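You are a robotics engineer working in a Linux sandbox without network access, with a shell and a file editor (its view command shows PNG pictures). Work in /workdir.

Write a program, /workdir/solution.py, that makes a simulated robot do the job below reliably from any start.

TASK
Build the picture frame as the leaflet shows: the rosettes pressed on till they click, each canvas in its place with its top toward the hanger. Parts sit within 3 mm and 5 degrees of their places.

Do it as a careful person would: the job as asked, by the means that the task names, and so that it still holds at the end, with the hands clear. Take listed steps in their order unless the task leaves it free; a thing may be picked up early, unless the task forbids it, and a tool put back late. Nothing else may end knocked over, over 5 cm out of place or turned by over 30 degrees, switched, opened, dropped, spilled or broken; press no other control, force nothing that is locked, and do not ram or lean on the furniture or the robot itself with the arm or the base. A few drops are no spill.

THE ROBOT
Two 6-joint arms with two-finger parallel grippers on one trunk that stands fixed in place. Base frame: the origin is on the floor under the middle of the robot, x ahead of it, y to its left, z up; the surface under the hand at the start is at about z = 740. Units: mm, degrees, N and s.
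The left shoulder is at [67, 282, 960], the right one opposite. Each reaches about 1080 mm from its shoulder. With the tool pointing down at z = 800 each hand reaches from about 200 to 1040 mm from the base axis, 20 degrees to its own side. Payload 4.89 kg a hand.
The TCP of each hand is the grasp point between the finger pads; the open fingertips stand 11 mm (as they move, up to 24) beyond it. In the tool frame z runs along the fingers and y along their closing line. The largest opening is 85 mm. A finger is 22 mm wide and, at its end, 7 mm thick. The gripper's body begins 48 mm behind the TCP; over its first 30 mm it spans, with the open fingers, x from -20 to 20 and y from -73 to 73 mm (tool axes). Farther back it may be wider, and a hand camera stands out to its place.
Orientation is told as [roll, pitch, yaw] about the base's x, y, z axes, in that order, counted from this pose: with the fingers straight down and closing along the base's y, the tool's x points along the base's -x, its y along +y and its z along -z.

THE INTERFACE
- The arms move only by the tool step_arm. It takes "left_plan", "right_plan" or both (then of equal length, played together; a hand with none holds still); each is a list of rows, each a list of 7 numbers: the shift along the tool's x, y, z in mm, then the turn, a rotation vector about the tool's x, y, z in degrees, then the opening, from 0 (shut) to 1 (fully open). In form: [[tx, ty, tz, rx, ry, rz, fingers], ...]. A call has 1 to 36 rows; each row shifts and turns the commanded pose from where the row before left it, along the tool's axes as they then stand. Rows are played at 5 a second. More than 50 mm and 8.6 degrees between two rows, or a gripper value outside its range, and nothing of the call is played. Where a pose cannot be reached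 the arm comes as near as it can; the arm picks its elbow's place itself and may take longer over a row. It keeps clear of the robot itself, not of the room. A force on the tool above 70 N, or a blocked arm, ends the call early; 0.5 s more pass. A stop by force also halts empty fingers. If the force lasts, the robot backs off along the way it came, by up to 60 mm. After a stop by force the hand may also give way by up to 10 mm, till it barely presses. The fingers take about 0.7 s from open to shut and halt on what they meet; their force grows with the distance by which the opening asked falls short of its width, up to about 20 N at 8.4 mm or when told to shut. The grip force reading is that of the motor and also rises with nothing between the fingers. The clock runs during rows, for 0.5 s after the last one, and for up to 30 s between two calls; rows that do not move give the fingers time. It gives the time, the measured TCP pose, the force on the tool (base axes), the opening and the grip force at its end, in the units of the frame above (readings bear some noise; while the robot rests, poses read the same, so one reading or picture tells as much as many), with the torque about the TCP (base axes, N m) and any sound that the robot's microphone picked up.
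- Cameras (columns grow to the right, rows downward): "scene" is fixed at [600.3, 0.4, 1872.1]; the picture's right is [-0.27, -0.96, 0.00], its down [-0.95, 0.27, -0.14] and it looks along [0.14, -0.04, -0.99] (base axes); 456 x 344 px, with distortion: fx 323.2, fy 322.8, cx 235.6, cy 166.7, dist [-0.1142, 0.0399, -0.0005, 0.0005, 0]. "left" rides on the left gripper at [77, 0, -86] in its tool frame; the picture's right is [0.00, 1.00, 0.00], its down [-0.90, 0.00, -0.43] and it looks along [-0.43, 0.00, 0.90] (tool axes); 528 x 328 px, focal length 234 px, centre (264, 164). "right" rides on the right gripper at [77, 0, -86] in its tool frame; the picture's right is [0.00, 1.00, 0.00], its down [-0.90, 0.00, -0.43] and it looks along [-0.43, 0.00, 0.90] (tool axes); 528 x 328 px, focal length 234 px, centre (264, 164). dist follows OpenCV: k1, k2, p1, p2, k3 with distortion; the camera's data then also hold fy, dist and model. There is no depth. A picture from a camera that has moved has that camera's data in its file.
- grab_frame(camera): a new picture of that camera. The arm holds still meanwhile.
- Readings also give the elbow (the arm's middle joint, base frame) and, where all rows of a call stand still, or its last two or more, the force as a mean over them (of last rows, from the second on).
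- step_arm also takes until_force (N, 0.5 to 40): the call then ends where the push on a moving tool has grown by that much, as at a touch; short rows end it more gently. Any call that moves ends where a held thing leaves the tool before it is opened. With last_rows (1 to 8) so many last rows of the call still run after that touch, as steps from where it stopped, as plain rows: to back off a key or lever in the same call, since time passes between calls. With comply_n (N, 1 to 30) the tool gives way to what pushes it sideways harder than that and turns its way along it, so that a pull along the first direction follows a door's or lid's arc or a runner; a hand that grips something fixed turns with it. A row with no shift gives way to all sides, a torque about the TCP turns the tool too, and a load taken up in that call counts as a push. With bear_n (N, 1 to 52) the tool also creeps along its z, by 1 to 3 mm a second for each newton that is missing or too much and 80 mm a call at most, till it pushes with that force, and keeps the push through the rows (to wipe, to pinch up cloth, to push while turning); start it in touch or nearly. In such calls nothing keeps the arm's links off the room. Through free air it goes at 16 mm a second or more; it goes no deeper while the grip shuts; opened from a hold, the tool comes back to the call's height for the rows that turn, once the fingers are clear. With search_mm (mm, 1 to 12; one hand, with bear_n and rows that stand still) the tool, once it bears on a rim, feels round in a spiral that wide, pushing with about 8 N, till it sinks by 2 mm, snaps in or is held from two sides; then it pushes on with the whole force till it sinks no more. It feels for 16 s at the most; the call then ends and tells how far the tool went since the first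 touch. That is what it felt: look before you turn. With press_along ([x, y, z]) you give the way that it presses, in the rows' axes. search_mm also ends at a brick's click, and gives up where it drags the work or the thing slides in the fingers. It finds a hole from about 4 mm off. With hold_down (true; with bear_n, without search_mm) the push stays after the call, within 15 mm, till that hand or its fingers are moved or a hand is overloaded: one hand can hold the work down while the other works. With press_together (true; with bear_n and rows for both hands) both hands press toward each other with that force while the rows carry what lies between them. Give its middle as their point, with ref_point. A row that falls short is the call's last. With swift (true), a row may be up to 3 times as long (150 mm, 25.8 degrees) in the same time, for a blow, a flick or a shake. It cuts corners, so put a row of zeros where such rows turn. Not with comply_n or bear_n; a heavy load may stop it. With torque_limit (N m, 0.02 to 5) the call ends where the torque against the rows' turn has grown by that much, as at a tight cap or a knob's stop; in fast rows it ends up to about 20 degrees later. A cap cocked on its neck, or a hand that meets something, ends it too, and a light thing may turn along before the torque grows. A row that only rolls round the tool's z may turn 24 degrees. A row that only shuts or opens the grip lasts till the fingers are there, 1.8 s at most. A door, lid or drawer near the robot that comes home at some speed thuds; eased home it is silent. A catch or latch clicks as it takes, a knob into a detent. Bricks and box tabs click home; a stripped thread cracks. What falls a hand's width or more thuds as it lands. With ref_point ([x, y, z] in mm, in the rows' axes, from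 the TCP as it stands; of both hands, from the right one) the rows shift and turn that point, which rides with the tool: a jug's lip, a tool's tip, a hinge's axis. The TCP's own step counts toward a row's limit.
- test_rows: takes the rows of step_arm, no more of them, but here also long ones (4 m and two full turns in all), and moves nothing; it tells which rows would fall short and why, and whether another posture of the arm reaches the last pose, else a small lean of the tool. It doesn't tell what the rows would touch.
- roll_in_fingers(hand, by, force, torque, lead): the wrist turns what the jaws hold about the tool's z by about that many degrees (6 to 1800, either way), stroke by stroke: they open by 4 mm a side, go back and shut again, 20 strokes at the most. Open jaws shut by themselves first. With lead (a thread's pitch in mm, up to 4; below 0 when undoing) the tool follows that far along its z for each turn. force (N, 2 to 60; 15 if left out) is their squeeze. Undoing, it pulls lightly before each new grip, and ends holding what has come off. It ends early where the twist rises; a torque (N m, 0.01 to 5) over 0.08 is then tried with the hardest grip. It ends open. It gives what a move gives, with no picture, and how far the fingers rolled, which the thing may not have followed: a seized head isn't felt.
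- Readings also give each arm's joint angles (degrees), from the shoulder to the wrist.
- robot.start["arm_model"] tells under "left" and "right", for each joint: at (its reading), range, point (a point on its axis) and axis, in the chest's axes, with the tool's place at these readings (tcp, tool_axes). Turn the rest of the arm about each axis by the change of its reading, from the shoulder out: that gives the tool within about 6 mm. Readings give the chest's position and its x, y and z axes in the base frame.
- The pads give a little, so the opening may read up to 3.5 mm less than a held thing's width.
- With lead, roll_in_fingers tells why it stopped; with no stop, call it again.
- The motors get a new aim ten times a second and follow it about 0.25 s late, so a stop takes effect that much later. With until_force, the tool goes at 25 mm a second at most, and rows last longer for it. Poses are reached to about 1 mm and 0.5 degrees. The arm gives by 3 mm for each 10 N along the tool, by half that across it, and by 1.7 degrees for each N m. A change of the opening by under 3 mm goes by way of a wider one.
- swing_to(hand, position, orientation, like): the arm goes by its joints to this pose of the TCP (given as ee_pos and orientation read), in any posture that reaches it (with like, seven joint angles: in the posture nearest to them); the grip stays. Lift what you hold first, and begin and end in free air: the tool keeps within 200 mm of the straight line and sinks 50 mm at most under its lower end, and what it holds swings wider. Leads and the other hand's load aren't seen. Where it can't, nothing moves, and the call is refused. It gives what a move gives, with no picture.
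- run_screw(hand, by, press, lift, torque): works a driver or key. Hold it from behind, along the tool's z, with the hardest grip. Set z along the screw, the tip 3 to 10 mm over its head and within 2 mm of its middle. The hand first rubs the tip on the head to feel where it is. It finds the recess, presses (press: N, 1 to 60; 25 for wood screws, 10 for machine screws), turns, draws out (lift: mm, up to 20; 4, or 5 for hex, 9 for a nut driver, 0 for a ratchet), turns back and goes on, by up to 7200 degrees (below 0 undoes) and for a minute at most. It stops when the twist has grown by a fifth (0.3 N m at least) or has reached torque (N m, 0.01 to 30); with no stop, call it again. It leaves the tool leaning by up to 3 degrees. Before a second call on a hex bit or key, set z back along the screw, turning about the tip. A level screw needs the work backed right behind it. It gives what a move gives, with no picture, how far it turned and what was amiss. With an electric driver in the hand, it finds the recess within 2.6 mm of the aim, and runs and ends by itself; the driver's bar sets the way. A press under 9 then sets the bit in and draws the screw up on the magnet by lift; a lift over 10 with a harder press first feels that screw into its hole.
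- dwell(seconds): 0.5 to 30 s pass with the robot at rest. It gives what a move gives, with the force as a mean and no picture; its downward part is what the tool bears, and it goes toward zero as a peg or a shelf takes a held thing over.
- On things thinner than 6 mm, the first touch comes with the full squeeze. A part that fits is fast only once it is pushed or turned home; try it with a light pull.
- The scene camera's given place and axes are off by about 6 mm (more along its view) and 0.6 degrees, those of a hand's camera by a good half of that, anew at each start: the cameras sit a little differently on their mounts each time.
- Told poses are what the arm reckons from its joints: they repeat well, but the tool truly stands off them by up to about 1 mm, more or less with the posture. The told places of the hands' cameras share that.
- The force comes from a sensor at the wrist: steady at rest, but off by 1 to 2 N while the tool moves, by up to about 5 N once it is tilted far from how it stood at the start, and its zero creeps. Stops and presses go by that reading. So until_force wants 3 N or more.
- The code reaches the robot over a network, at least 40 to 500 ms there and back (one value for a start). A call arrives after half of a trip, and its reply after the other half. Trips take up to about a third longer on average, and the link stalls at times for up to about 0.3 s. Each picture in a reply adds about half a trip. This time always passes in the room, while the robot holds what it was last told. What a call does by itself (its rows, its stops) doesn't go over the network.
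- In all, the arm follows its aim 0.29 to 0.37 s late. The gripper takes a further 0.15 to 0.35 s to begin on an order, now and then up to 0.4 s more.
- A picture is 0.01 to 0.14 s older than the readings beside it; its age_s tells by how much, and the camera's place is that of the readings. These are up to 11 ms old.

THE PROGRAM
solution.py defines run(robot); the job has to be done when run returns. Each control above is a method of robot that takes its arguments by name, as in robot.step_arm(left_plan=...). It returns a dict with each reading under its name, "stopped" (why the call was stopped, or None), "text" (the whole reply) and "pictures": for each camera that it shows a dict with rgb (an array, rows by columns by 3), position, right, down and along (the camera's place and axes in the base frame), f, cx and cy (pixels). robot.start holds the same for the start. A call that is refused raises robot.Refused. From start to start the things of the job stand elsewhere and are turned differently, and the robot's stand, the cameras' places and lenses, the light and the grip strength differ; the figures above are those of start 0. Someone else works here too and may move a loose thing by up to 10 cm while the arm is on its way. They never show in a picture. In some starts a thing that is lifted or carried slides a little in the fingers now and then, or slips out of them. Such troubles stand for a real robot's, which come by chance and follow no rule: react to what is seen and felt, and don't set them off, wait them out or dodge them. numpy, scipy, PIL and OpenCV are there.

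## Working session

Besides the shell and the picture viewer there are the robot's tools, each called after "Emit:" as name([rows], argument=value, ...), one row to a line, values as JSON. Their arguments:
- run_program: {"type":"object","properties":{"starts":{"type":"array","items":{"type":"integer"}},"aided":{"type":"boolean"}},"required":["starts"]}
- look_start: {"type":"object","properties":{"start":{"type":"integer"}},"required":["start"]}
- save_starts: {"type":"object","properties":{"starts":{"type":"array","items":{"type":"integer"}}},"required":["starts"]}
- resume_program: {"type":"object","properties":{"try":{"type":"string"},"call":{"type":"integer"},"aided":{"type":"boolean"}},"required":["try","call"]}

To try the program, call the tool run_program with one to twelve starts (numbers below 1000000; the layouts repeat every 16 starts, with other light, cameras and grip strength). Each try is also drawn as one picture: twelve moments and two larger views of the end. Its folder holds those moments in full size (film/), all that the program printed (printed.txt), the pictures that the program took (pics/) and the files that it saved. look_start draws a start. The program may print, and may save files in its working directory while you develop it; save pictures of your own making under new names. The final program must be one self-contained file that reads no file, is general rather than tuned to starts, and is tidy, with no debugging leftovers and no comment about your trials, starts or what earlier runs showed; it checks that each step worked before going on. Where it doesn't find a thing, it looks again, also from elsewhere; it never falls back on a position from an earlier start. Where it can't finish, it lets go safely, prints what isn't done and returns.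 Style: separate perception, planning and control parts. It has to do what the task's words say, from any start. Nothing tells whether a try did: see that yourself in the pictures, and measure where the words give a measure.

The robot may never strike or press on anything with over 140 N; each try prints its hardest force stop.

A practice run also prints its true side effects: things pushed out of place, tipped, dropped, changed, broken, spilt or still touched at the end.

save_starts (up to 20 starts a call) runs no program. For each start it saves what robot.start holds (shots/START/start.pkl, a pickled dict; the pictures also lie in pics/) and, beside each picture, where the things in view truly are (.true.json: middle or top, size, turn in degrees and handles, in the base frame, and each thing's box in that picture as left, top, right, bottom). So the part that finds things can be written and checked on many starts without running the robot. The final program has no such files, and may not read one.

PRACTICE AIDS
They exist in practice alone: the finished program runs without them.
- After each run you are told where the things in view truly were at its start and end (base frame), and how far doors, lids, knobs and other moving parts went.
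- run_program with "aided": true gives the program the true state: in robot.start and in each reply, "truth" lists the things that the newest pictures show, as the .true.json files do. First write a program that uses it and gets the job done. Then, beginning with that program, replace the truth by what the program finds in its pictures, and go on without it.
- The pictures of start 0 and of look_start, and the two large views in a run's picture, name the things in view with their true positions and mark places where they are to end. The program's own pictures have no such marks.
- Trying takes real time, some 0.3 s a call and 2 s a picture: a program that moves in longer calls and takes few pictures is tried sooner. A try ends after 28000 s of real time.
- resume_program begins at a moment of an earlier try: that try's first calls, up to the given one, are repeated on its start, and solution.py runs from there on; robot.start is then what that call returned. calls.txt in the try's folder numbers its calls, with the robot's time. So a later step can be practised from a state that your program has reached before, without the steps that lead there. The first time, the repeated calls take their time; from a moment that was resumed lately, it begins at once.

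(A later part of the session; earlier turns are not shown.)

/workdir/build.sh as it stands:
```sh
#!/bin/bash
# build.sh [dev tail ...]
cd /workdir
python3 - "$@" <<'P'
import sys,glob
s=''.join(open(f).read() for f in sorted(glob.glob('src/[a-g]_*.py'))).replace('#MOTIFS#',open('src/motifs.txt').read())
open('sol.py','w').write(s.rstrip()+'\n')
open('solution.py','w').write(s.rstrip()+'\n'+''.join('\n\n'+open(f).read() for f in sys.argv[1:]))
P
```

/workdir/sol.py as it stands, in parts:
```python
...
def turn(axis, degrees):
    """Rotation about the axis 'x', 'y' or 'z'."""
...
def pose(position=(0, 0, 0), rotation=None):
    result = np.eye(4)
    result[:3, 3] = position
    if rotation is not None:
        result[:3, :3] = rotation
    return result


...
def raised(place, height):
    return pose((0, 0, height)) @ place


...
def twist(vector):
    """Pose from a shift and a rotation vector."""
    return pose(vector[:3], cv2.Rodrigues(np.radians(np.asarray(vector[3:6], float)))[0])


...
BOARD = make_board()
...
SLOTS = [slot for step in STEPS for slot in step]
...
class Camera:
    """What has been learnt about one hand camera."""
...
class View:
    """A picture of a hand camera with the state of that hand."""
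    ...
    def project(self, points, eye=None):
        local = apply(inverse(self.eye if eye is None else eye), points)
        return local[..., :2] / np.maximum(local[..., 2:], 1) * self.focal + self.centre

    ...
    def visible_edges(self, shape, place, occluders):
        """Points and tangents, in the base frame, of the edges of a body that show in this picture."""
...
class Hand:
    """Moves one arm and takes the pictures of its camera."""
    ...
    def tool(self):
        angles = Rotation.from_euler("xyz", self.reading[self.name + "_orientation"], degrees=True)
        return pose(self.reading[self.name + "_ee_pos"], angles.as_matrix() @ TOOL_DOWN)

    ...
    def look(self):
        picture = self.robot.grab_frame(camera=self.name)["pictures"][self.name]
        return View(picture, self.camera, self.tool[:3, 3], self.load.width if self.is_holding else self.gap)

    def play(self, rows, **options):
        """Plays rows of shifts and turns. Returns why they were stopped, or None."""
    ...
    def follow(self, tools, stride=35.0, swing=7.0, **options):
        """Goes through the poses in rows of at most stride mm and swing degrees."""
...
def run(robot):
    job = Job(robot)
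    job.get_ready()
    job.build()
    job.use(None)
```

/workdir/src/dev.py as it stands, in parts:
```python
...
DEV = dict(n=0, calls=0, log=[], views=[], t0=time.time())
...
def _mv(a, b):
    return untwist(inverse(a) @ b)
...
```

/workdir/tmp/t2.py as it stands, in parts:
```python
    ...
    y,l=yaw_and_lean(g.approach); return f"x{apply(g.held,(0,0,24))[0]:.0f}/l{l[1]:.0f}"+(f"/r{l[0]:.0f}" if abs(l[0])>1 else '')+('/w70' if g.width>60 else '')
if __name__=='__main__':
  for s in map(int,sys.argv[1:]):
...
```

View /workdir/runs/008_start9/film.png

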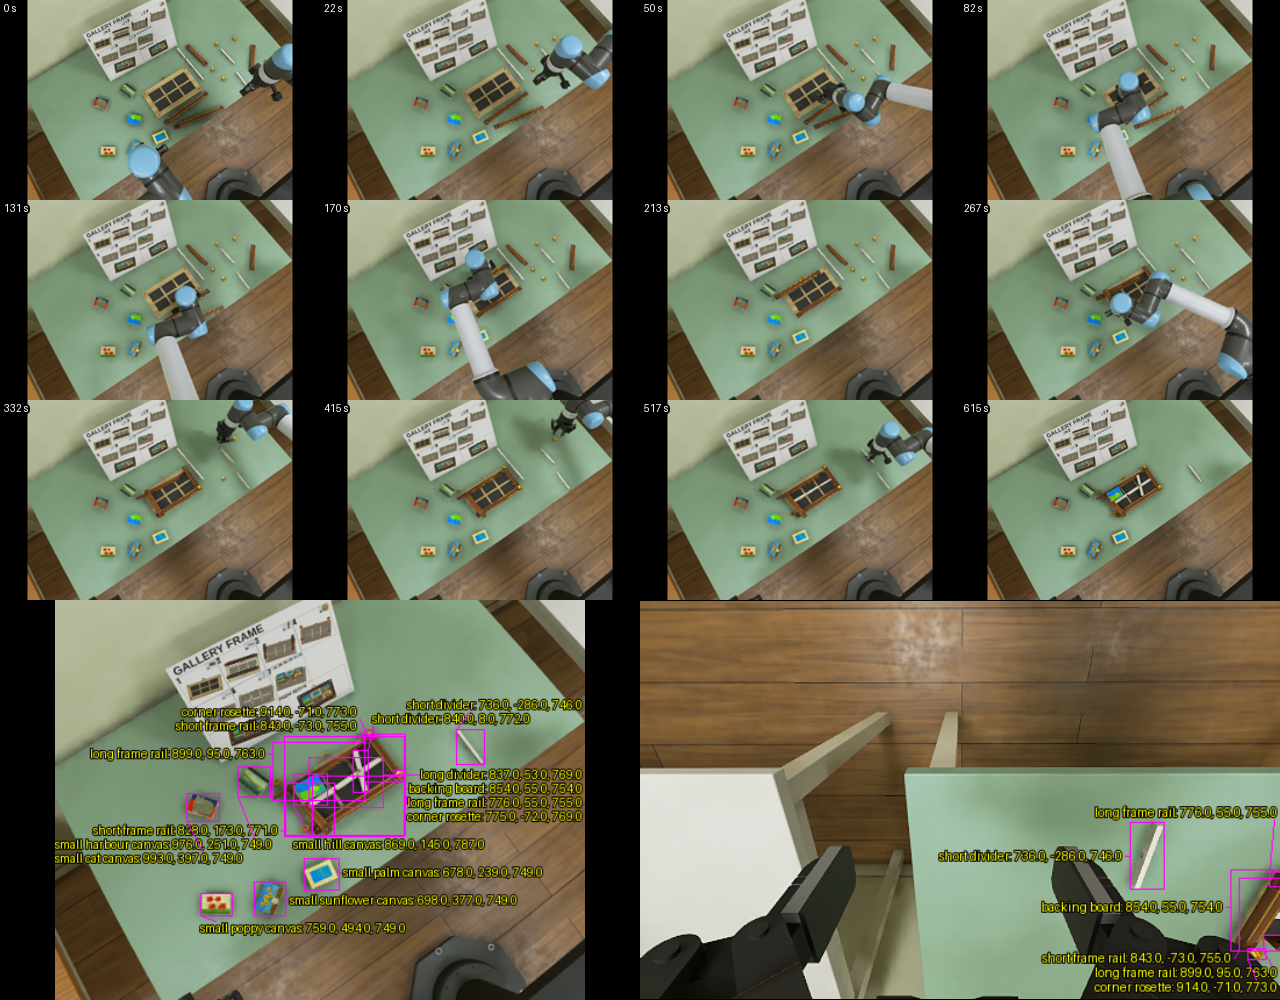

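```bash
cd /workdir && grep -n CARRY runs/008_start9/log.txt | cut -c1-170; grep -v "step\|look" runs/008_start9/log.txt | grep -n "calib\|detect" | cut -c1-700; awk '/CARRY/{c++} c>=1&&c<=2' runs/008_start9/log.txt | cut -c1-250
```

```text
91:[51] CARRY long rail [728.46  42.65] left x-28 yaw180 lean-15 side0 w23 slack 14 -> bottom rail cost 0.44 real 133s
122:[69] CARRY long rail [649.97  16.61] left x28 yaw0 lean-15 side0 w23 slack 14 -> top rail cost 0.55 real 200s
183:[102] CARRY short rail [ 753.1 -433.5] right x0 yaw0 lean0 side0 w23 slack 14 -> right rail cost 0.19 real 276s
209:[118] CARRY short rail [ 938.66 -177.68] right x-37 yaw0 lean-15 side0 w23 slack 14 -> left rail cost 0.80 real 317s
283:[159] CARRY rosette [ 818.81 -200.68] right x0 yaw0 lean0 side0 w21 slack 14 -> bottom right rosette cost 0.07 real 392s
313:[177] CARRY rosette [ 929.47 -315.45] right x0 yaw90 lean-7 side-0 w21 slack 14 -> top right rosette cost 0.19 real 438s
343:[195] CARRY rosette [ 743.83 -217.91] left x1 yaw0 lean-7 side0 w21 slack 14 -> top left rosette cost 0.29 real 481s
383:[220] CARRY rosette [ 899.56 -425.72] right x-1 yaw135 lean-7 side-0 w21 slack 14 -> bottom left rosette cost 0.38 real 560s
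421:[243] CARRY long divider [ 918.32 -115.37] right x-1 yaw180 lean-7 side-0 w8 slack 14 -> long divider cost 0.16 real 631s
495:[284] CARRY short divider [ 836.33 -317.47] right x-21 yaw0 lean0 side0 w8 slack 14 -> right short divider cost 0.26 real 733s
551:[315] CARRY short divider [ 680.25 -297.61] left x-20 yaw0 lean-7 side0 w8 slack 14 -> left short divider cost 0.38 real 818s
563:[324] CARRY short divider [ 681.2 -297.4] left x-20 yaw0 lean-7 side0 w8 slack 14 -> left short divider cost 0.38 real 842s
568:[326] CARRY short divider [ 681.2 -297.4] left x-20 yaw0 lean-7 side0 w8 slack 14 -> left short divider cost 0.38 real 844s
573:[328] CARRY short divider [ 681.2 -297.4] left x-20 yaw0 lean-7 side0 w8 slack 14 -> left short divider cost 0.38 real 846s
578:[330] CARRY short divider [ 681.2 -297.4] left x-20 yaw0 lean-7 side0 w8 slack 14 -> left short divider cost 0.38 real 849s
583:[332] CARRY hill canvas [824.89 298.65] left x0 yaw90 lean0 side0 w70 slack 14 -> hill canvas cost 0.49 real 852s
2:[18] detect [('board', [843.0, 52.0], 90, 0.86)]
3:[34] calibrate 8 (array([841.9 ,  55.74, 740.13]), np.float64(89.84062220959156)) [ 2.55  1.28  0.27  0.34  0.04 -0.21] 0.14277571769080039
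4:[51] calibrate 8 (array([842.41,  55.65, 740.83]), np.float64(89.91343211661514)) [ 2.66 -1.09  0.41 -0.25  0.11  0.31] 0.2523921634752503
39:[51] detect [('long rail', [728.0, 43.0], 92, 0.84), ('long rail', [650.0, 17.0], 78, 0.84), ('short rail', [939.0, -178.0], 8, 0.9), ('short rail', [753.0, -434.0], 136, 0.85), ('hill canvas', [825.0, 299.0], 42, 0.89), ('palm canvas', [678.0, 238.0], -100, 0.89), ('sunflower canvas', [699.0, 377.0], -54, 0.89), ('harbour canvas', [974.0, 246.0], -160, 0.89), ('cat canvas', [993.0, 398.0], -141, 0.91), ('poppy canvas', [760.0, 494.0], -124, 0.88), ('long divider', [918.0, -115.0], 3, 0.82), ('short divider', [836.0, -317.0], 4, 0.82), ('short divider', [680.0, -298.0], -1, 0.81), ('rosette', [900.0, -426.0], -2, 0.93), ('rosette', [744.0, -218.0], -10, 0.91), ('rosette', [929.0, -315.0],
[51] CARRY long rail [728.46  42.65] left x-28 yaw180 lean-15 side0 w23 slack 14 -> bottom rail cost 0.44 real 133s
[52]    step left 16  t 123.3 [729.1, 21.9, 815.7] [0.0, -15.3, -88.0] F [0.2, 0.2, 2.0] gap 37.2 left joints allow a turn about the tool's z of: [100.0, -240.0]
[53]    look 24
[53]    lying long rail [24] sup 0.81 moved [-0.97 -0.83  0.2   0.   -0.   -0.03] at [729.33  41.72 739.76] 92.1
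[54]    step left 2  t 124.8 [730.1, 20.1, 815.5] [0.3, -14.9, -87.6] F [-0.3, 0.1, 1.7] gap 37.2 left joints allow a turn about the tool's z of: [100.0, -240.0]
[55]    step left 11 {'until_force': 8} t 127.8 [730.2, 20.2, 769.7] [-0.1, -15.3, -88.1] F [0.0, 0.3, 2.3] gap 37.2 left joints allow a turn about the tool's z of: [100.0, -240.0]
[56]    step left 1  t 129.3 [730.1, 20.3, 769.7] [-0.2, -15.2, -88.0] F [0.3, 0.3, 2.0] gap 23.2 left joints allow a turn about the tool's z of: [100.0, -240.0]
[57]    step left 6  t 131.3 [730.0, 20.3, 812.6] [-0.2, -15.2, -88.0] F [-0.3, 0.3, 1.1] gap 23.2 left joints allow a turn about the tool's z of: [100.0, -240.0]
[58]    step left 27  t 137.6 [774.8, 77.6, 812.3] [-0.1, -15.2, 89.9] F [0.6, 0.1, -1.5] gap 23.2 left joints allow a turn about the tool's z of: [280.0, -60.0]
[59]    look 25
[59]    held long rail [25] sup 0.74 moved [ 1.55 -0.02  0.66 -0.25 -0.23  0.22] at [774.78  54.53 783.08] -90.0
[59]    board board [25] sup 0.99 moved [-0.23 -0.01 -0.42 -0.14 -0.15  0.08] at [842.41  55.88 740.41] -90.0
[60]    step left 3  t 139.4 [774.5, 79.1, 801.9] [-0.2, -15.1, 89.9] F [0.5, -0.1, -1.4] gap 23.2 left joints allow a turn about the tool's z of: [280.0, -60.0]
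[61]    look 26
[61]    held long rail [26] sup 0.73 moved [-0.19 -0.04  0.05 -0.21 -0.04 -0.01] at [774.42  56.23 772.72] -90.0
[61]    board board [26] sup 1.00 moved [-0.14  0.06  0.17  0.01  0.    0.03] at [842.47  56.03 740.59] -90.0
[61]    miss 0.48 [-0.25  0.25 -0.05] [-0.15  0.03 -0.  ]
[62]    step left 5  t 141.5 [775.1, 78.6, 802.0] [0.0, -15.0, 89.9] F [0.5, 0.2, -1.6] gap 23.2 left joints allow a turn about the tool's z of: [280.0, -60.0]
[62]    miss 0.60 [ 0.35 -0.25  0.05] [-0.35  0.13 -0.  ]
[63]    step left 5  t 143.3 [774.9, 78.8, 801.9] [-0.2, -14.9, 89.6] F [0.5, 0.4, -1.1] gap 23.2 left joints allow a turn about the tool's z of: [280.0, -60.0]
[63]    miss 0.70 [ 0.15 -0.05 -0.05] [-0.07  0.23  0.29]
[64]    step left 5  t 145.1 [774.7, 78.9, 801.9] [-0.5, -15.3, 90.0] F [0.6, 0.2, -1.5] gap 23.2 left joints allow a turn about the tool's z of: [280.0, -60.0]
[64]    miss 0.25 [-0.05  0.05 -0.05] [ 0.13 -0.17 -0.1 ]
[65]    step left 19 {'until_force': 5} t 149.6 [775.2, 78.5, 777.4] [-0.5, -15.0, 89.9] F [-0.4, 1.1, 3.4] gap 23.2 left joints allow a turn about the tool's z of: [280.0, -60.0]
[66]    look 27
[66]    held long rail [27] sup 0.71 moved [ 0.28 -0.09 -0.05 -0.22  0.04 -0.03] at [775.17  55.28 748.23] -90.1
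[67]    step left 1  t 151.7 [775.1, 78.5, 777.4] [-0.5, -15.0, 89.9] F [0.3, 0.2, -0.4] gap 31.2 left joints allow a turn about the tool's z of: [280.0, -60.0]
[68]    step left 5  t 153.5 [774.9, 78.4, 805.8] [-0.5, -15.0, 89.9] F [0.5, 0.0, -1.1] gap 31.2 left joints allow a turn about the tool's z of: [280.0, -60.0]
[69]    look 28
[69]    board board [28] sup 0.99 moved [ 0.31 -0.02  0.16  0.01  0.01 -0.01] at [842.45  55.72 740.75] -90.0
[69]    fitted long rail [28] sup 0.78 moved [ 0.71  0.26  0.58  0.15 -0.17 -0.  ] at [775.03  55.01 748.47] -90.0
[69] CARRY long rail [649.97  16.61] left x28 yaw0 lean-15 side0 w23 slack 14 -> top rail cost 0.55 real 200s
[70]    step left 6  t 155.9 [654.5, 37.5, 817.6] [-0.3, -15.2, 78.3] F [0.8, 0.5, -0.8] gap 37.2 left joints allow a turn about the tool's z of: [280.0, -70.0]
[71]    look 29
[71]    lying long rail [29] sup 0.78 moved [-2.49 -0.57 -0.76 -0.    0.01  0.18] at [650.01  14.06 741.16] 78.2
[72]    step left 2  t 157.4 [654.6, 35.0, 816.3] [0.5, -14.9, 78.1] F [0.8, 0.7, -0.9] gap 37.2 left joints allow a turn about the tool's z of: [280.0, -70.0]
[73]    step left 10 {'until_force': 8} t 160.2 [654.4, 34.8, 771.7] [-0.2, -15.2, 78.3] F [0.6, 0.5, -0.4] gap 37.2 left joints allow a turn about the tool's z of: [280.0, -70.0]
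[74]    step left 1  t 161.8 [654.4, 34.8, 771.8] [-0.2, -15.2, 78.3] F [0.3, 0.5, -0.4] gap 23.2 left joints allow a turn about the tool's z of: [280.0, -70.0]
[75]    step left 5  t 163.6 [654.4, 34.7, 813.4] [-0.2, -15.2, 78.3] F [0.7, 0.9, -1.5] gap 23.2 left joints allow a turn about the tool's z of: [280.0, -70.0]
[76]    step left 27  t 169.8 [910.4, 33.2, 812.6] [-0.3, -15.3, -90.2] F [-0.7, -0.2, 1.5] gap 23.2 left joints allow a turn about the tool's z of: [90.0, -250.0]
[77]    look 30
[77]    held long rail [30] sup 0.63 moved [ 9.93  0.06 -1.47 -0.09  0.27 -0.06] at [910.33  44.37 780.48] -90.4
[77]    board board [30] sup 0.98 moved [ 0.28 -0.17  0.14  0.14 -0.12 -0.09] at [842.28  55.44 740.89] -90.1
[78]    step left 3  t 171.5 [909.8, 44.2, 805.2] [0.1, -15.5, -90.3] F [-0.2, -0.4, 1.4] gap 23.2 left joints allow a turn about the tool's z of: [90.0, -250.0]
[79]    look 31
[79]    held long rail [31] sup 0.71 moved [17.74 -0.11 -0.01 -0.53 -0.15  0.03] at [909.76  37.49 773.14] -90.4
[79]    board board [31] sup 0.97 moved [-0.06  0.08 -0.18  0.13  0.01  0.08] at [842.36  55.5  740.71] -90.0
[79]    miss 18.06 [  0.13 -17.9    0.23] [ 0.73 -0.12  0.12]
[80]    step left 5  t 173.7 [909.2, 62.1, 804.0] [0.8, -15.3, -90.0] F [-0.4, 0.1, 2.0] gap 23.2 left joints allow a turn about the tool's z of: [90.0, -250.0]
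[80]    miss 0.87 [-0.47 -0.   -0.97] [-0.04  0.08 -0.17]
[81]    step left 5  t 175.4 [909.8, 62.5, 805.8] [0.9, -15.5, -90.0] F [-0.3, 0.3, 1.9] gap 23.2 left joints allow a turn about the tool's z of: [90.0, -250.0]
[81]    miss 0.79 [0.13 0.4  0.83] [-0.15 -0.12 -0.17]
[82]    step left 5  t 177.2 [910.2, 62.2, 804.4] [0.7, -15.3, -90.3] F [0.0, 0.4, 1.5] gap 23.2 left joints allow a turn about the tool's z of: [90.0, -250.0]
[82]    miss 0.87 [ 0.53  0.1  -0.57] [0.13 0.08 0.12]
[83]    step left 5  t 178.9 [909.8, 62.2, 804.6] [0.7, -15.5, -89.9] F [-0.1, 0.6, 1.6] gap 23.2 left joints allow a turn about the tool's z of: [90.0, -250.0]
[83]    miss 0.74 [ 0.13  0.1  -0.37] [ 0.03 -0.12 -0.26]
[84]    step left 5  t 180.7 [910.0, 61.9, 804.9] [0.9, -15.0, -90.2] F [0.2, 0.1, 1.6] gap 23.2 left joints allow a turn about the tool's z of: [90.0, -250.0]
[84]    miss 0.39 [ 0.33 -0.2  -0.07] [-0.09  0.38  0.03]
[85]    step left 19 {'until_force': 5} t 184.2 [909.6, 61.8, 789.6] [1.1, -14.8, -90.3] F [0.2, 0.4, 1.9] gap 23.2 left joints allow a turn about the tool's z of: [90.0, -250.0] | stopped in row 14 (left hand): the force on the tool changed by as mu
[86]    look 32
[86]    held long rail [32] sup 0.07 moved [23.21 -0.04 -0.39 -0.26  3.36  0.01] at [910.07  32.31 756.96] -90.0
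[87]    step left 3  t 185.9 [910.0, 62.2, 805.2] [0.6, -15.6, -90.1] F [0.0, 0.0, 0.6] gap 23.2 left joints allow a turn about the tool's z of: [90.0, -250.0]
[88]    look 33
[88]    held long rail [33] sup 0.75 moved [ 8.63 -0.08 -0.31 -0.33  4.24  0.02] at [910.13  46.85 772.91] -90.0
[88]    board board [33] sup 0.97 moved [ 0.03 -0.08  0.09  0.04 -0.01  0.02] at [842.28  55.47 740.79] -90.0
[88]    miss 9.91 [  0.54 -10.89   1.05] [ 0.54  4.04 -0.13]
[89]    step left 5  t 188.0 [909.5, 72.8, 804.4] [1.1, -19.7, -90.2] F [-0.3, 0.2, 1.5] gap 23.2 left joints allow a turn about the tool's z of: [90.0, -250.0]
[89]    miss 0.39 [ 0.04 -0.29  0.25] [ 0.07 -0.07 -0.1 ]
[90]    step left 19 {'until_force': 5} t 190.2 [909.7, 73.0, 798.4] [1.3, -19.7, -90.2] F [-0.2, 0.1, 2.1] gap 23.2 left joints allow a turn about the tool's z of: [90.0, -250.0] | stopped in row 7 (left hand): the force on the tool changed by as mu
[91]    look 34
[91]    held long rail [34] sup 0.11 moved [16.34  0.    0.27 -0.28  0.67  0.08] at [910.26  39.01 767.7 ] -89.8
[92]    step left 2  t 191.7 [909.7, 73.1, 804.4] [1.3, -19.7, -90.2] F [-0.1, -0.1, 1.5] gap 23.2 left joints allow a turn about the tool's z of: [90.0, -250.0]
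[93]    look 35
[93]    held long rail [35] sup 0.71 moved [ 8.75 -0.04 -0.29 -0.33  1.24  0.08] at [910.21  46.71 773.08] -89.8
[93]    board board [35] sup 0.97 moved [-0.12  0.22  0.06 -0.   -0.02  0.06] at [842.5   55.59 740.86] -89.9
[93]    miss 9.30 [ 0.14 -9.61  0.52] [ 0.17  1.19 -0.22]
[94]    step left 5  t 193.8 [909.4, 82.7, 804.0] [1.4, -21.0, -90.8] F [-0.3, 0.1, 2.5] gap 23.2 left joints allow a turn about the tool's z of: [90.0, -250.0]
[94]    miss 1.40 [-0.16 -0.01  0.12] [ 0.28 -0.13  0.31]
[95]    step left 5  t 195.6 [909.9, 83.1, 803.5] [1.8, -20.8, -90.8] F [-0.2, -0.2, 2.1] gap 23.2 left joints allow a turn about the tool's z of: [90.0, -250.0]
[95]    miss 1.08 [ 0.34  0.39 -0.38] [-0.12  0.07  0.32]
[96]    step left 5  t 197.4 [909.7, 82.9, 804.0] [1.5, -20.9, -90.2] F [-0.2, -0.2, 2.0] gap 23.2 left joints allow a turn about the tool's z of: [90.0, -250.0]
[96]    miss 0.86 [0.14 0.19 0.12] [-0.03 -0.01 -0.24]
[97]    step left 5  t 199.2 [909.4, 82.7, 803.7] [1.4, -21.1, -90.4] F [-0.3, 0.4, 2.4] gap 23.2 left joints allow a turn about the tool's z of: [90.0, -250.0]
[97]    miss 0.28 [-0.16 -0.01 -0.18] [ 0.14 -0.22 -0.06]
[98]    step left 19 {'until_force': 5} t 201.5 [909.4, 82.2, 797.0] [1.5, -20.5, -90.5] F [-0.4, -0.2, 1.7] gap 23.2 left joints allow a turn about the tool's z of: [90.0, -250.0] | stopped in row 8 (left hand): the force on the tool changed by as m
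[99]    look 36
[99]    held long rail [36] sup 0.04 moved [18.17 -0.03  0.43 -0.05  0.56  0.  ] at [909.93  37.22 766.46] -90.0
[100]    step left 1  t 203.2 [909.5, 82.2, 797.2] [1.4, -20.9, -90.4] F [-0.3, 0.1, 2.6] gap 31.2 left joints allow a turn about the tool's z of: [90.0, -250.0]
[101]    step left 3  t 204.6 [909.6, 82.1, 808.1] [1.4, -20.9, -90.4] F [-0.5, -0.1, 2.2] gap 31.2 left joints allow a turn about the tool's z of: [90.0, -250.0]
[102]    look 37
[102]    board board [37] sup 0.98 moved [ 0.5  -0.19 -0.17 -0.09  0.01 -0.09] at [842.31  55.08 740.69] -90.0
[102]    fitted long rail [37] sup 0.49 moved [ 3.44 -0.76 -4.79  0.43  0.15 -0.46] at [909.25  51.64 743.02] -90.5
```

```bash
cd /workdir && cat > dv.py <<'EOF'
"""dv.py RUN scale cols n... : views with fitted outlines -> tmp/a.png"""
import sys,pickle,glob
from sol import *
KINDS={k.name:k for k in [BOARD]+[s.kind for s in SLOTS]}
def load(run):
    d=glob.glob(f'/workdir/runs/{run}*')[0] if not run.startswith('/') else run
    return pickle.load(open(d+'/dev.pkl','rb'))
def mkview(v,cam=None):
    w=View.__new__(View); w.tool=v['tool']; w.gap=v['gap']; w.rgb=v['rgb']; w.focal=v['focal']; w.centre=v['centre']; w.size=np.array(v['rgb'].shape[1::-1]); w.camera=cam or Camera(v['mount'],v['bleed'],v['table']); w.n=v['n']; return w
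def occ(f): return [(KINDS[n].shape,p) for n,p in f['occ']]
def draw(w,items,sc,label=''):
    im=cv2.resize(w.rgb[...,::-1],None,fx=sc,fy=sc,interpolation=cv2.INTER_CUBIC)
    for kind,place,oc,col in items:
        pts,_=w.visible_edges(kind.shape,place,oc)
        for u,v in (w.project(pts)+.5)*sc-.5: cv2.circle(im,(int(round(u)),int(round(v))),1 if sc>1.4 else 0,col,-1)
    cv2.putText(im,label,(4,16),0,.55,(0,0,255),2); return im
def tile(ims,cols):
    while len(ims)%cols: ims.append(ims[0]*0)
    cv2.imwrite('/workdir/tmp/a.png',np.vstack([np.hstack(ims[i:i+cols]) for i in range(0,len(ims),cols)]))
if __name__=='__main__':
    D=load(sys.argv[1]); sc=float(sys.argv[2]); ims=[]
    for a in sys.argv[4:]:
        v=D['views'][int(a.rstrip('p'))]; w=mkview(v)
        ims.append(draw(w,[] if a.endswith('p') else [(KINDS[f['kind']],f['after'],occ(f),(255,0,255) if f['what']=='board' else (255,255,0)) for f in v['fits']],sc,a))
    tile(ims,int(sys.argv[3]))
EOF
python3 dv.py 008 1.5 2 25 30 31p 31; grep -n "stopped" runs/008_start9/log.txt | grep -v "changed by as" | cut -c1-420
```

```text
373:[214]    step left 5  t 394.1 [912.0, 183.1, 804.5] [-0.2, -9.3, -89.3] F [-0.7, 0.5, 8.2] gap 22.8 left joints allow a turn about the tool's z of: [90.0, -260.0] | stops so far: 1, the hardest at 71 N | stopped in row 4 (left hand): the force on the tool passed its limit at 71 N (the readings are from after the stop); the commanded pose is now the measured one
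```

View /workdir/tmp/a.png

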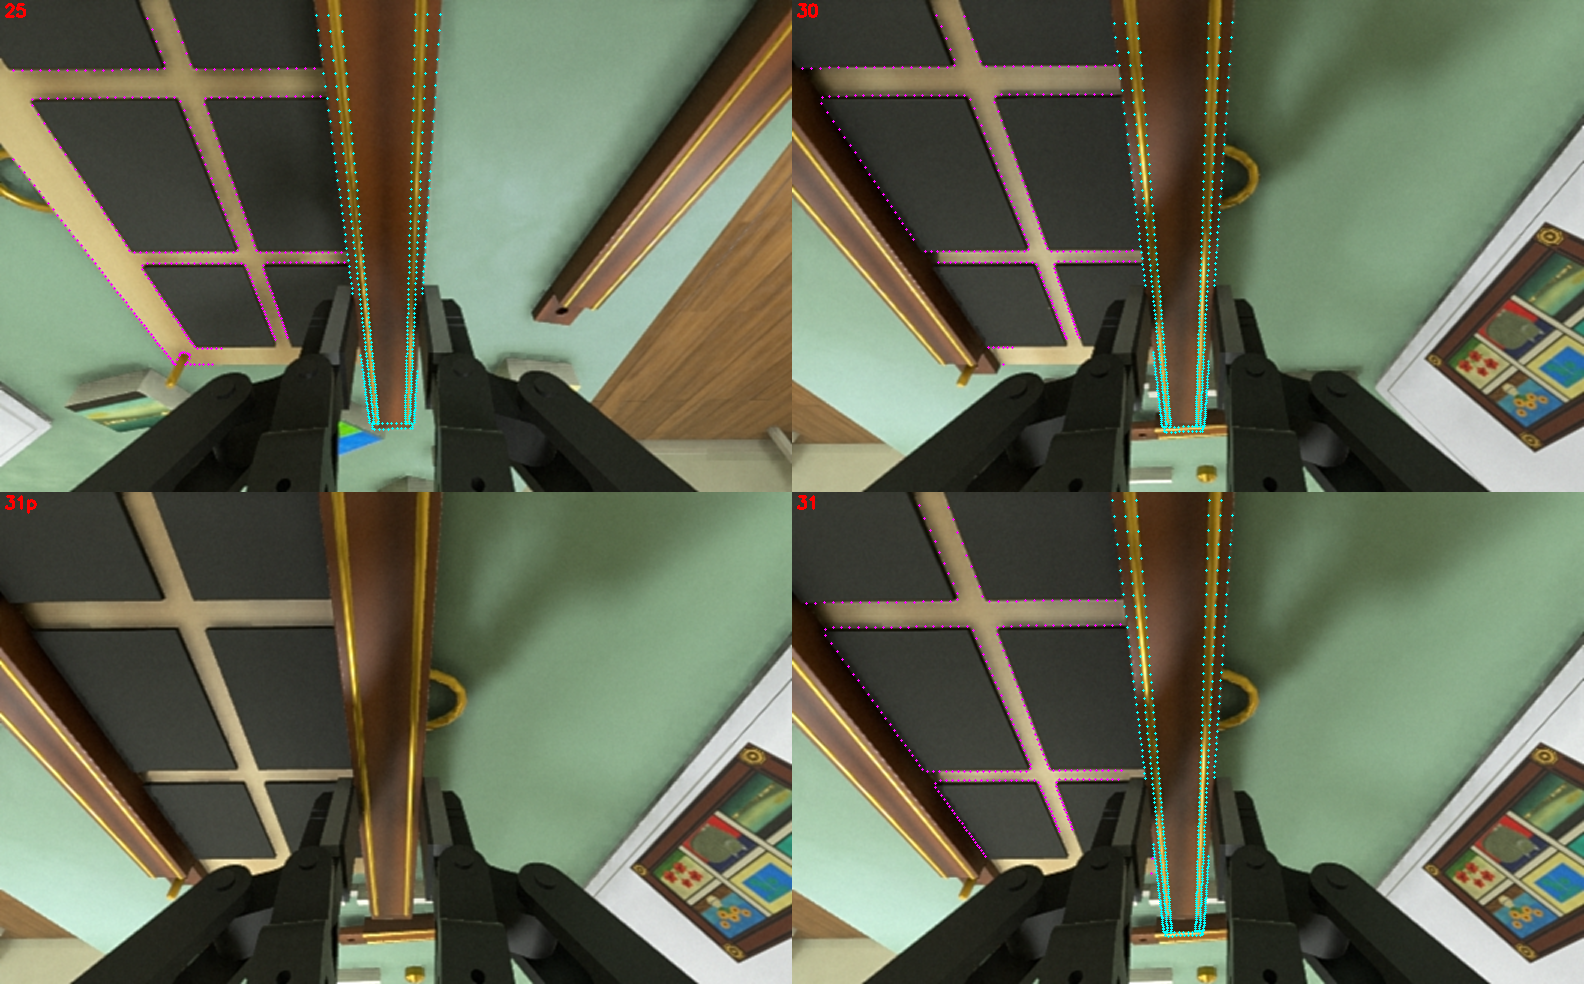

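```bash
cd /workdir && cat > lg.sh <<'EOF'
#!/bin/bash
# lg.sh RUN from to : compact log between carries
f=$(ls -d /workdir/runs/$1* | head -1)/log.txt
awk -v a=$2 -v b=${3:-$2} '/CARRY/{c++} c>=a&&c<=b' $f | grep -v "  look " | sed -E 's/(left|right) joints allow a turn[^|]*\|?//; s/stopped in row ([0-9]+) \((left|right) hand\): the force on the tool changed by as much as[^|]*/TOUCH@\1/; s/stops so far[^|]*\|?//; s/step (left|right) //; s/ +/ /g; s/, /,/g; s/.until_force.: /uf/' | cut -c1-${W:-230}
EOF
chmod +x lg.sh; ./lg.sh 008 3; ./lg.sh 008 5 6; ./lg.sh 008 11 | head -14
```

```text
[102] CARRY short rail [ 753.1 -433.5] right x0 yaw0 lean0 side0 w23 slack 14 -> right rail cost 0.19 real 276s
[103] 35 t 212.9 [558.9,560.6,999.3] [0.0,-0.2,0.0] F [0.4,0.6,0.1] gap 84.8 
[104] 21 t 217.9 [752.9,-433.5,812.9] [-0.2,0.0,136.4] F [-0.7,0.8,0.0] gap 37.2 
[105] lying short rail [38] sup 0.79 moved [-0.12 -0.3 0.41 -0. 0. -0.05] at [ 753.39 -433.37 740.33] 136.1
[106] 2 t 219.4 [753.0,-433.0,814.2] [0.3,0.1,135.8] F [-0.9,0.6,0.4] gap 37.2 
[107] 11 {uf8} t 222.3 [754.0,-433.1,768.4] [-0.1,-0.1,136.3] F [-1.0,1.1,0.2] gap 37.2 
[108] 1 t 223.9 [754.0,-433.1,768.5] [-0.1,-0.1,136.3] F [-0.6,1.0,0.4] gap 23.2 
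[109] 5 t 225.7 [754.2,-433.4,810.1] [-0.1,-0.1,136.3] F [-0.5,0.9,-1.2] gap 23.2 
[110] 23 t 231.1 [842.4,-72.4,810.7] [0.1,-0.1,-0.1] F [-0.5,0.8,-0.3] gap 23.2 
[111] held short rail [39] sup 0.93 moved [ 0.07 0.05 -0.16 0.09 0.65 -0.03] at [842.72 -72.37 782.37] -0.2
[111] board board [39] sup 1.00 moved [-0.75 -0.53 -0.18 -0.03 0.12 -0.18] at [841.78 55.83 740.5 ] -90.2
[112] 4 t 233.0 [840.6,-71.6,793.9] [-0.5,-0.9,-0.1] F [-0.6,0.9,-0.2] gap 23.2 
[113] held short rail [40] sup 0.86 moved [-0.11 0.04 -0.29 0.13 -0.02 -0. ] at [841.19 -71.84 765.29] -0.2
[113] board board [40] sup 1.00 moved [-0.07 0. -0.02 -0.03 0.02 0.02] at [841.78 55.9 740.48] -90.2
[113] miss 0.30 [-0.31 -0.06 -0.78] [ 0.16 -0.24 -0.04]
[114] 14 {uf5} t 236.9 [840.9,-71.6,776.6] [-0.5,-0.6,-0.1] F [-0.4,0.8,3.6] gap 23.2 
[115] held short rail [41] sup 0.71 moved [ 0.1 -0.04 0.12 -0.03 -0.44 0.04] at [841.43 -71.83 748.11] -0.1
[116] 1 t 238.6 [840.8,-71.7,774.4] [-0.5,-0.5,-0.1] F [-0.9,0.6,0.3] gap 31.2 
[117] 5 t 240.4 [840.9,-71.8,806.3] [-0.4,-0.6,-0.1] F [-0.1,0.6,-0.5] gap 31.2 
[118] board board [42] sup 0.92 moved [-0. 0.06 -0.52 -0.02 0.08 -0. ] at [841.84 55.9 739.96] -90.2
[118] fitted short rail [42] sup 0.85 moved [-0.04 -0.16 0.86 0.47 0.13 0.01] at [841.42 -71.8 747.91] -0.2
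[159] CARRY rosette [ 818.81 -200.68] right x0 yaw0 lean0 side0 w21 slack 14 -> bottom right rosette cost 0.07 real 392s
[160] 13 t 290.0 [818.8,-200.6,810.5] [-0.1,0.0,-3.9] F [-0.7,1.4,-0.3] gap 35.2 
[161] lying rosette [52] sup 0.94 moved [ 0.18 0.7 -0.23 -0. 0. 7.42] at [ 819.03 -200. 739.19] 3.6
[162] 3 t 291.7 [819.3,-199.5,810.5] [-0.1,0.0,3.6] F [-0.7,1.2,-0.8] gap 35.2 
[163] 11 {uf8} t 294.6 [818.5,-200.1,765.4] [-0.1,0.0,3.6] F [-1.1,0.7,-0.5] gap 35.2 
[164] 1 t 296.2 [818.5,-200.1,765.4] [-0.1,0.0,3.6] F [-0.9,0.8,-0.2] gap 22.3 
[165] 6 t 298.2 [818.6,-200.0,808.5] [-0.1,0.1,3.6] F [-1.5,0.4,-0.8] gap 22.3 
[166] 16 t 302.4 [773.8,-71.8,808.5] [-0.7,-0.7,-91.1] F [-0.3,0.5,0.0] gap 22.3 
[167] held rosette [53] sup 0.89 moved [-0.36 -0.04 0.88 -0.06 0.93 -0.64] at [773.43 -72.3 783.18] -92.0
[167] board board [53] sup 0.74 moved [-2.26 -2.06 -0.3 -0.03 0.07 1. ] at [842.61 55.52 737.85] -90.3
[168] 3 t 304.1 [774.9,-69.8,798.9] [-0.4,-2.0,-89.6] F [-0.4,0.9,-0.4] gap 22.3 
[169] held rosette [54] sup 0.96 moved [-0.07 0.05 0.13 -0.02 0. 0.68] at [774.74 -70.84 773.73] -89.6
[169] board board [54] sup 0.74 moved [-0.03 -0.19 1.15 0.09 0.03 -0.04] at [842.43 55.57 739.01] -90.4
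[169] miss 0.99 [0.7 0.4 0.05] [ 0.02 -0.08 -0.81]
[170] 5 t 306.2 [773.9,-70.8,798.4] [-0.4,-1.8,-90.6] F [-0.9,0.6,-0.4] gap 22.3 
[170] miss 0.70 [-0.3 -0.6 -0.45] [0.06 0.12 0.19]
[171] 5 t 308.0 [774.0,-69.9,798.6] [-0.1,-2.0,-90.5] F [-1.0,0.8,-0.3] gap 22.3 
[171] miss 0.34 [-0.2 0.3 -0.25] [-0.25 -0.08 0.09]
[172] 10 {uf5} t 310.8 [773.8,-70.1,787.8] [-0.1,-1.8,-90.5] F [-0.3,0.7,-0.1] gap 22.3 heard: snap | TOUCH@10
[173] held rosette [55] sup 1.00 moved [ 0.39 -0.03 -0.41 -0.04 0.48 0.04] at [773.72 -71.47 762.23] -90.4
[174] 11 {uf25} t 314.1 [773.9,-70.1,787.8] [-0.1,-1.9,-90.5] F [-5.6,-1.4,17.9] gap 22.3 
[175] 1 t 315.8 [773.9,-70.1,787.7] [-0.1,-1.9,-90.5] F [-0.2,0.8,-0.3] gap 29.2 
[176] 4 t 317.4 [773.9,-69.9,796.9] [-0.1,-1.9,-90.5] F [-0.2,1.2,-0.4] gap 29.2 
[177] board board [56] sup 0.75 moved [-0.3 0.27 -0.83 0.07 0.03 0.04] at [842.7 55.85 738.17] -90.3
[177] fitted rosette [56] sup 0.82 moved [-0.5 -0.35 1.99 0.53 1.45 0.33] at [774.05 -70.41 763.07] -90.0
[177] CARRY rosette [ 929.47 -315.45] right x0 yaw90 lean-7 side-0 w21 slack 14 -> top right rosette cost 0.19 real 438s
[178] 27 t 324.3 [929.2,-317.6,812.0] [0.1,-7.4,83.0] F [-1.4,1.7,-0.5] gap 35.2 
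[179] lying rosette [57] sup 0.88 moved [ 0.24 -0.22 -0.14 -0. 0. -6.62] at [ 929.68 -315.7 739.73] -13.7
[180] 2 t 325.8 [929.0,-317.7,812.4] [-0.1,-7.8,76.4] F [-1.1,1.2,-1.0] gap 35.2 
[181] 11 {uf8} t 328.8 [928.7,-317.6,767.0] [0.0,-7.4,76.4] F [-1.4,2.0,-0.2] gap 35.2 
[182] 1 t 330.4 [928.7,-317.6,766.8] [0.0,-7.4,76.4] F [-1.5,1.5,0.2] gap 22.3 
[183] 6 t 332.3 [928.9,-317.7,809.5] [0.0,-7.4,76.4] F [-1.2,1.2,-0.8] gap 22.3 
[184] 13 t 335.7 [909.3,-70.8,809.0] [-0.9,-7.1,-0.5] F [-1.1,0.7,0.0] gap 22.3 
[185] held rosette [58] sup 0.95 moved [ 0.02 -0.6 1.18 -1.12 0.02 0.15] at [910.64 -71.28 783.1 ] -90.5
[185] board board [58] sup 0.79 moved [ 0.02 -0.58 1.38 -0.04 0.13 0.02] at [842.12 55.86 739.55] -90.3
[186] 3 t 337.4 [906.8,-71.7,798.3] [-1.0,-8.1,-0.5] F [-0.8,1.3,-0.1] gap 22.3 
[187] held rosette [59] sup 1.00 moved [-0.01 -0.14 0.17 -0.04 0.01 -0.15] at [908.44 -72.19 772.6 ] -90.7
[187] board board [59] sup 0.74 moved [-0.36 -0.17 -0.37 -0. 0.04 -0.02] at [841.95 56.21 739.17] -90.3
[187] miss 1.01 [-0.53 -0.63 0.17] [0.23 0.16 0.28]
[188] 5 t 339.5 [907.8,-71.0,798.1] [-0.9,-8.1,0.1] F [-1.2,0.3,0.1] gap 22.3 
[188] miss 0.51 [ 0.47 0.07 -0.03] [ 0.04 0.15 -0.31]
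[189] 5 t 341.3 [907.6,-70.9,798.3] [-0.8,-8.2,-0.4] F [-0.8,0.9,-0.4] gap 22.3 
[189] miss 0.36 [0.27 0.17 0.17] [0.01 0.06 0.18]
[190] 10 {uf5} t 343.0 [907.6,-70.7,795.6] [-0.8,-8.2,-0.4] F [-0.6,1.1,0.3] gap 22.3 TOUCH@5
[191] held rosette [60] sup 1.00 moved [-0.01 -0.12 0.1 -0.12 -0.02 0.07] at [909.16 -71.09 770. ] -90.4
[192] 11 {uf25} t 346.3 [908.1,-70.8,795.0] [-0.7,-8.8,-0.4] F [-1.5,1.3,15.6] gap 22.3 
[193] 1 t 348.3 [908.3,-70.9,794.2] [-0.7,-8.8,-0.4] F [-0.4,0.6,-0.3] gap 29.2 
[194] 3 t 349.7 [907.7,-71.0,798.4] [-0.7,-8.8,-0.4] F [-0.7,1.0,-0.4] gap 29.2 
[195] board board [61] sup 0.79 moved [ 0.27 -0.02 0.5 0.01 0.08 0.01] at [841.93 55.94 739.68] -90.3
[195] fitted rosette [61] sup 0.63 moved [-0.93 0.46 3.85 -0.67 -2.02 6.83] at [909.55 -70.76 765.01] -83.5
[315] CARRY short divider [ 680.25 -297.61] left x-20 yaw0 lean-7 side0 w8 slack 14 -> left short divider cost 0.38 real 818s
[316] 20 t 560.0 [558.2,-559.7,999.3] [0.1,-0.4,-0.3] F [-0.3,1.3,-0.1] gap 84.8 
[317] 36 t 567.9 [627.7,-58.6,863.4] [0.1,-5.2,-1.1] F [0.1,1.4,1.5] gap 22.3 
[318] 15 t 571.7 [654.2,-298.2,812.7] [0.3,-7.3,-1.5] F [0.8,1.3,1.1] gap 22.3 
[319] lying short divider [90] sup 1.00 moved [ 0.95 0.23 -0.3 0. -0. 0.05] at [ 681.2 -297.4 739.51] -1.3
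[320] 2 t 573.2 [659.0,-296.9,814.5] [0.2,-7.3,-1.5] F [0.2,1.5,1.4] gap 22.3 
[321] 11 {uf8} t 576.2 [657.3,-297.3,768.2] [-0.5,-7.5,-1.4] F [0.7,1.4,1.9] gap 22.3 
[322] 1 t 577.7 [657.5,-297.2,769.2] [-0.5,-7.5,-1.4] F [1.1,1.2,1.4] gap 0.0 
[323] 1 t 579.3 [657.5,-297.2,769.2] [-0.5,-7.5,-1.4] F [1.0,1.3,1.6] gap 22.1 
[324] 5 t 581.1 [657.5,-297.4,806.8] [-0.5,-7.5,-1.4] F [0.6,1.2,1.0] gap 22.1 
[324] SETBACK the fingers missed the short divider
```

```bash
cd /workdir && python3 dv.py 008 1.5 2 53 54 58 59 60p 61
```

```text
(no output)
```

View /workdir/tmp/a.png

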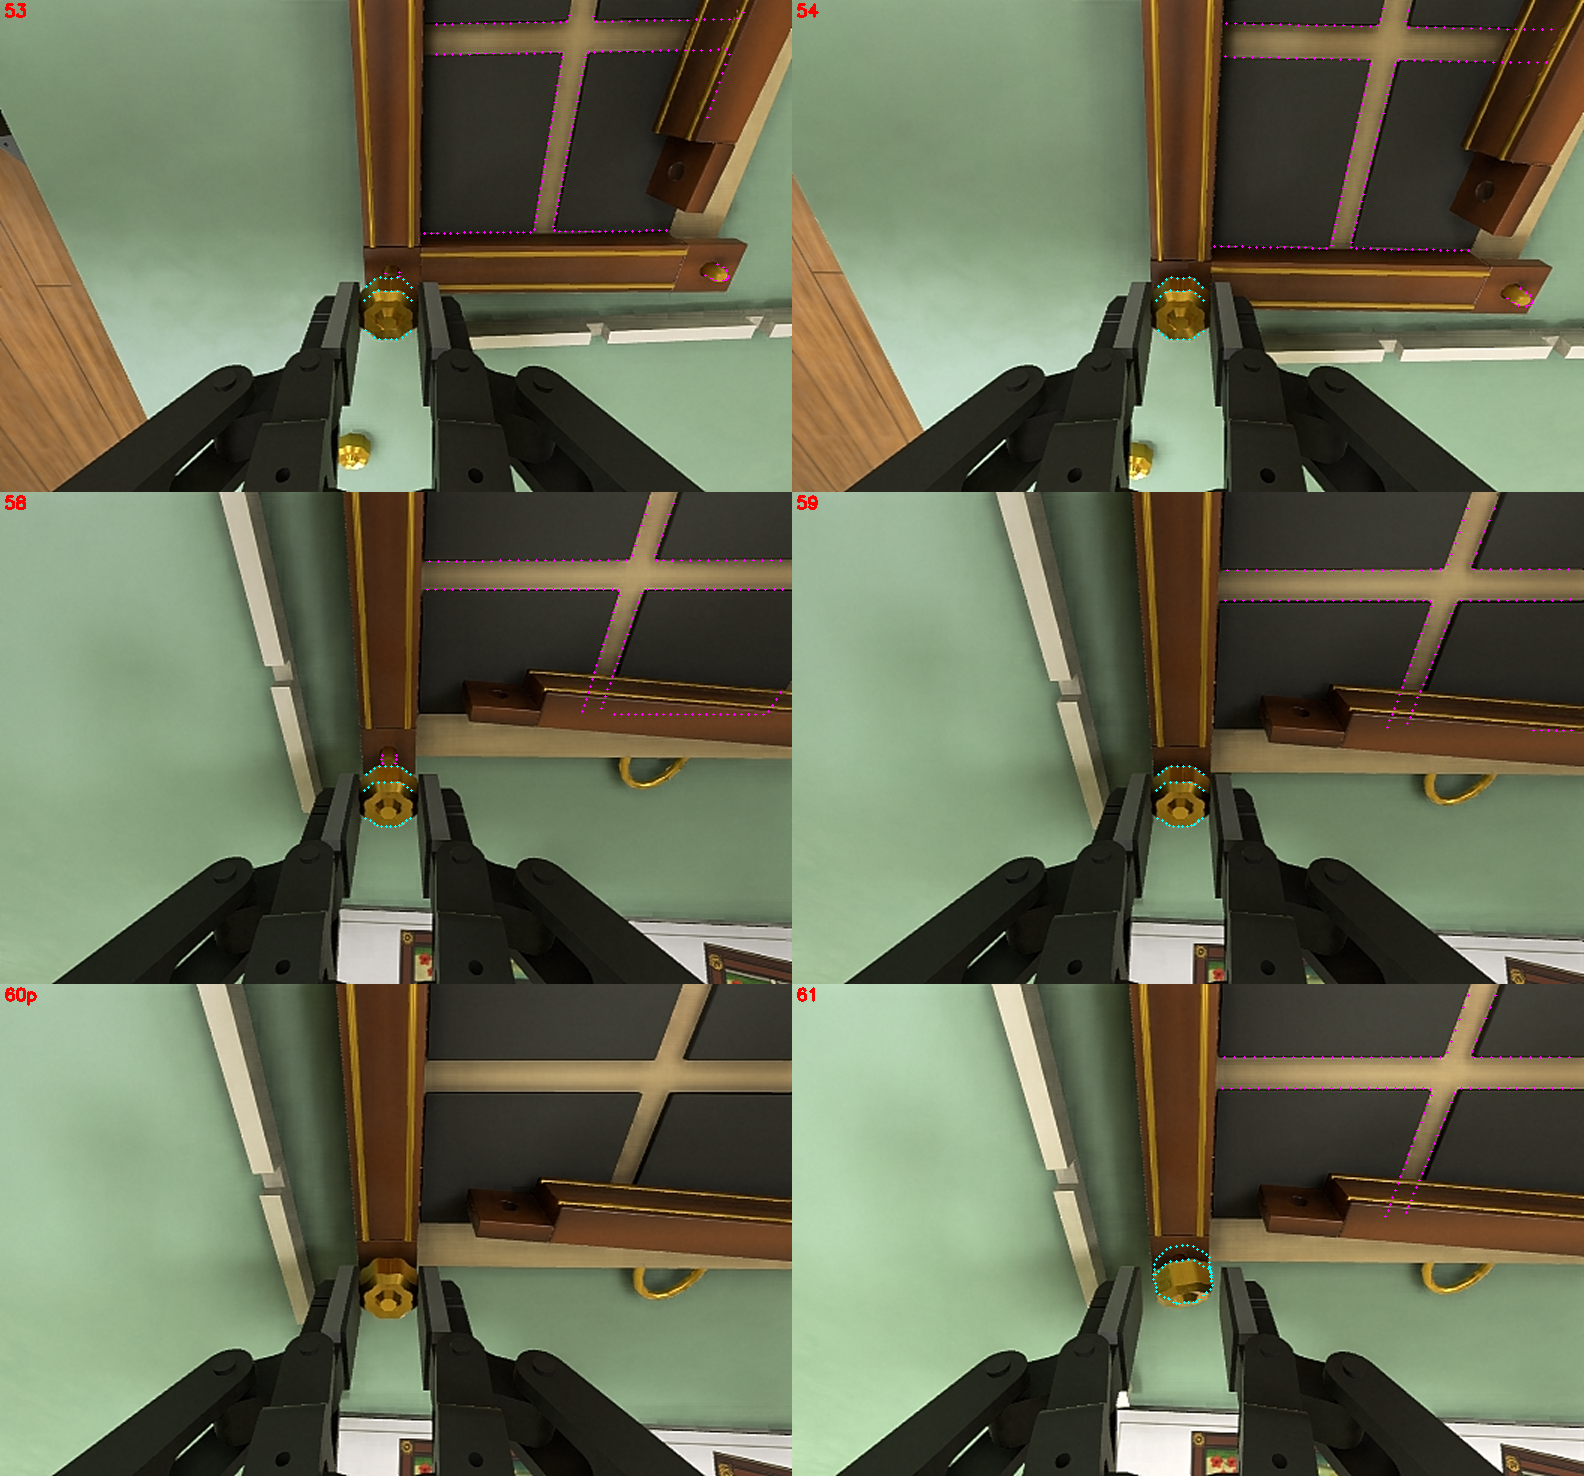

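```bash
cd /workdir && cat > src/exp.py <<'EOF'
def _hand(robot, name):
    robot.start = dict(robot.start); robot.start.setdefault('arm_model', {'left': {'point': [[60, 420, 0]]}, 'right': {'point': [[60, -420, 0]]}})
    h = Hand(robot, name); h.opening = 0; return h
def _run(robot):
    name = 'left' if robot.start['left_finger_gap'] < 40 else 'right'
    h = _hand(robot, name); T0 = raised(h.tool, 1); out = []
    rail = name == 'left'
    offs = [(d, 0) for d in (0, .6, 1.2, 1.8, 2.4, -.6, -1.2, -1.8, -2.4)] + [(0, d) for d in (.6, 1.2, 1.8, 2.4, -.6, -1.2, -1.8, -2.4)]
    for dx, dy in offs:
        t = time.time()
        g = pose((dx, dy, 0)) @ T0
        h.follow([raised(g, 2) @ twist(h.WIGGLE), raised(g, 1), g])
        a = h.tool
        st = h.follow([raised(h.tool, -9 if rail else -7.5)], stride=1.0, until_force=3)
        out.append(f"{(a[:3,3]-T0[:3,3]).round(1)} yaw{_mv(T0,a)[5]:.1f} -> {(h.tool[:3,3]-T0[:3,3]).round(1)} F{h.force} {'STOP' if st else ''} {'snap' if 'snap' in h.reading['text'] else ''} {time.time()-t:.1f}s")
        h.follow([raised(h.tool, T0[2, 3] - h.tool[2, 3])], stride=4)
    g = pose((2.5, 1.5, -2.5)) @ T0
    h.follow([raised(g, 2), g])
    t = time.time()
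    h.play([np.zeros(6)] * 5, bear_n=10, search_mm=4, press_along=list(map(float, -h.tool[2, :3])))
    out.append(f"search {(h.tool[:3,3]-T0[:3,3]).round(1)} F{h.force} {time.time()-t:.1f}s " + DEV['log'][-1][-400:])
    t = time.time(); h.look(); out.append(f'look {time.time()-t:.1f}s')
    print('\n'.join(out))
EOF
./build.sh src/dev.py src/exp.py
```

```text
(no output)
```

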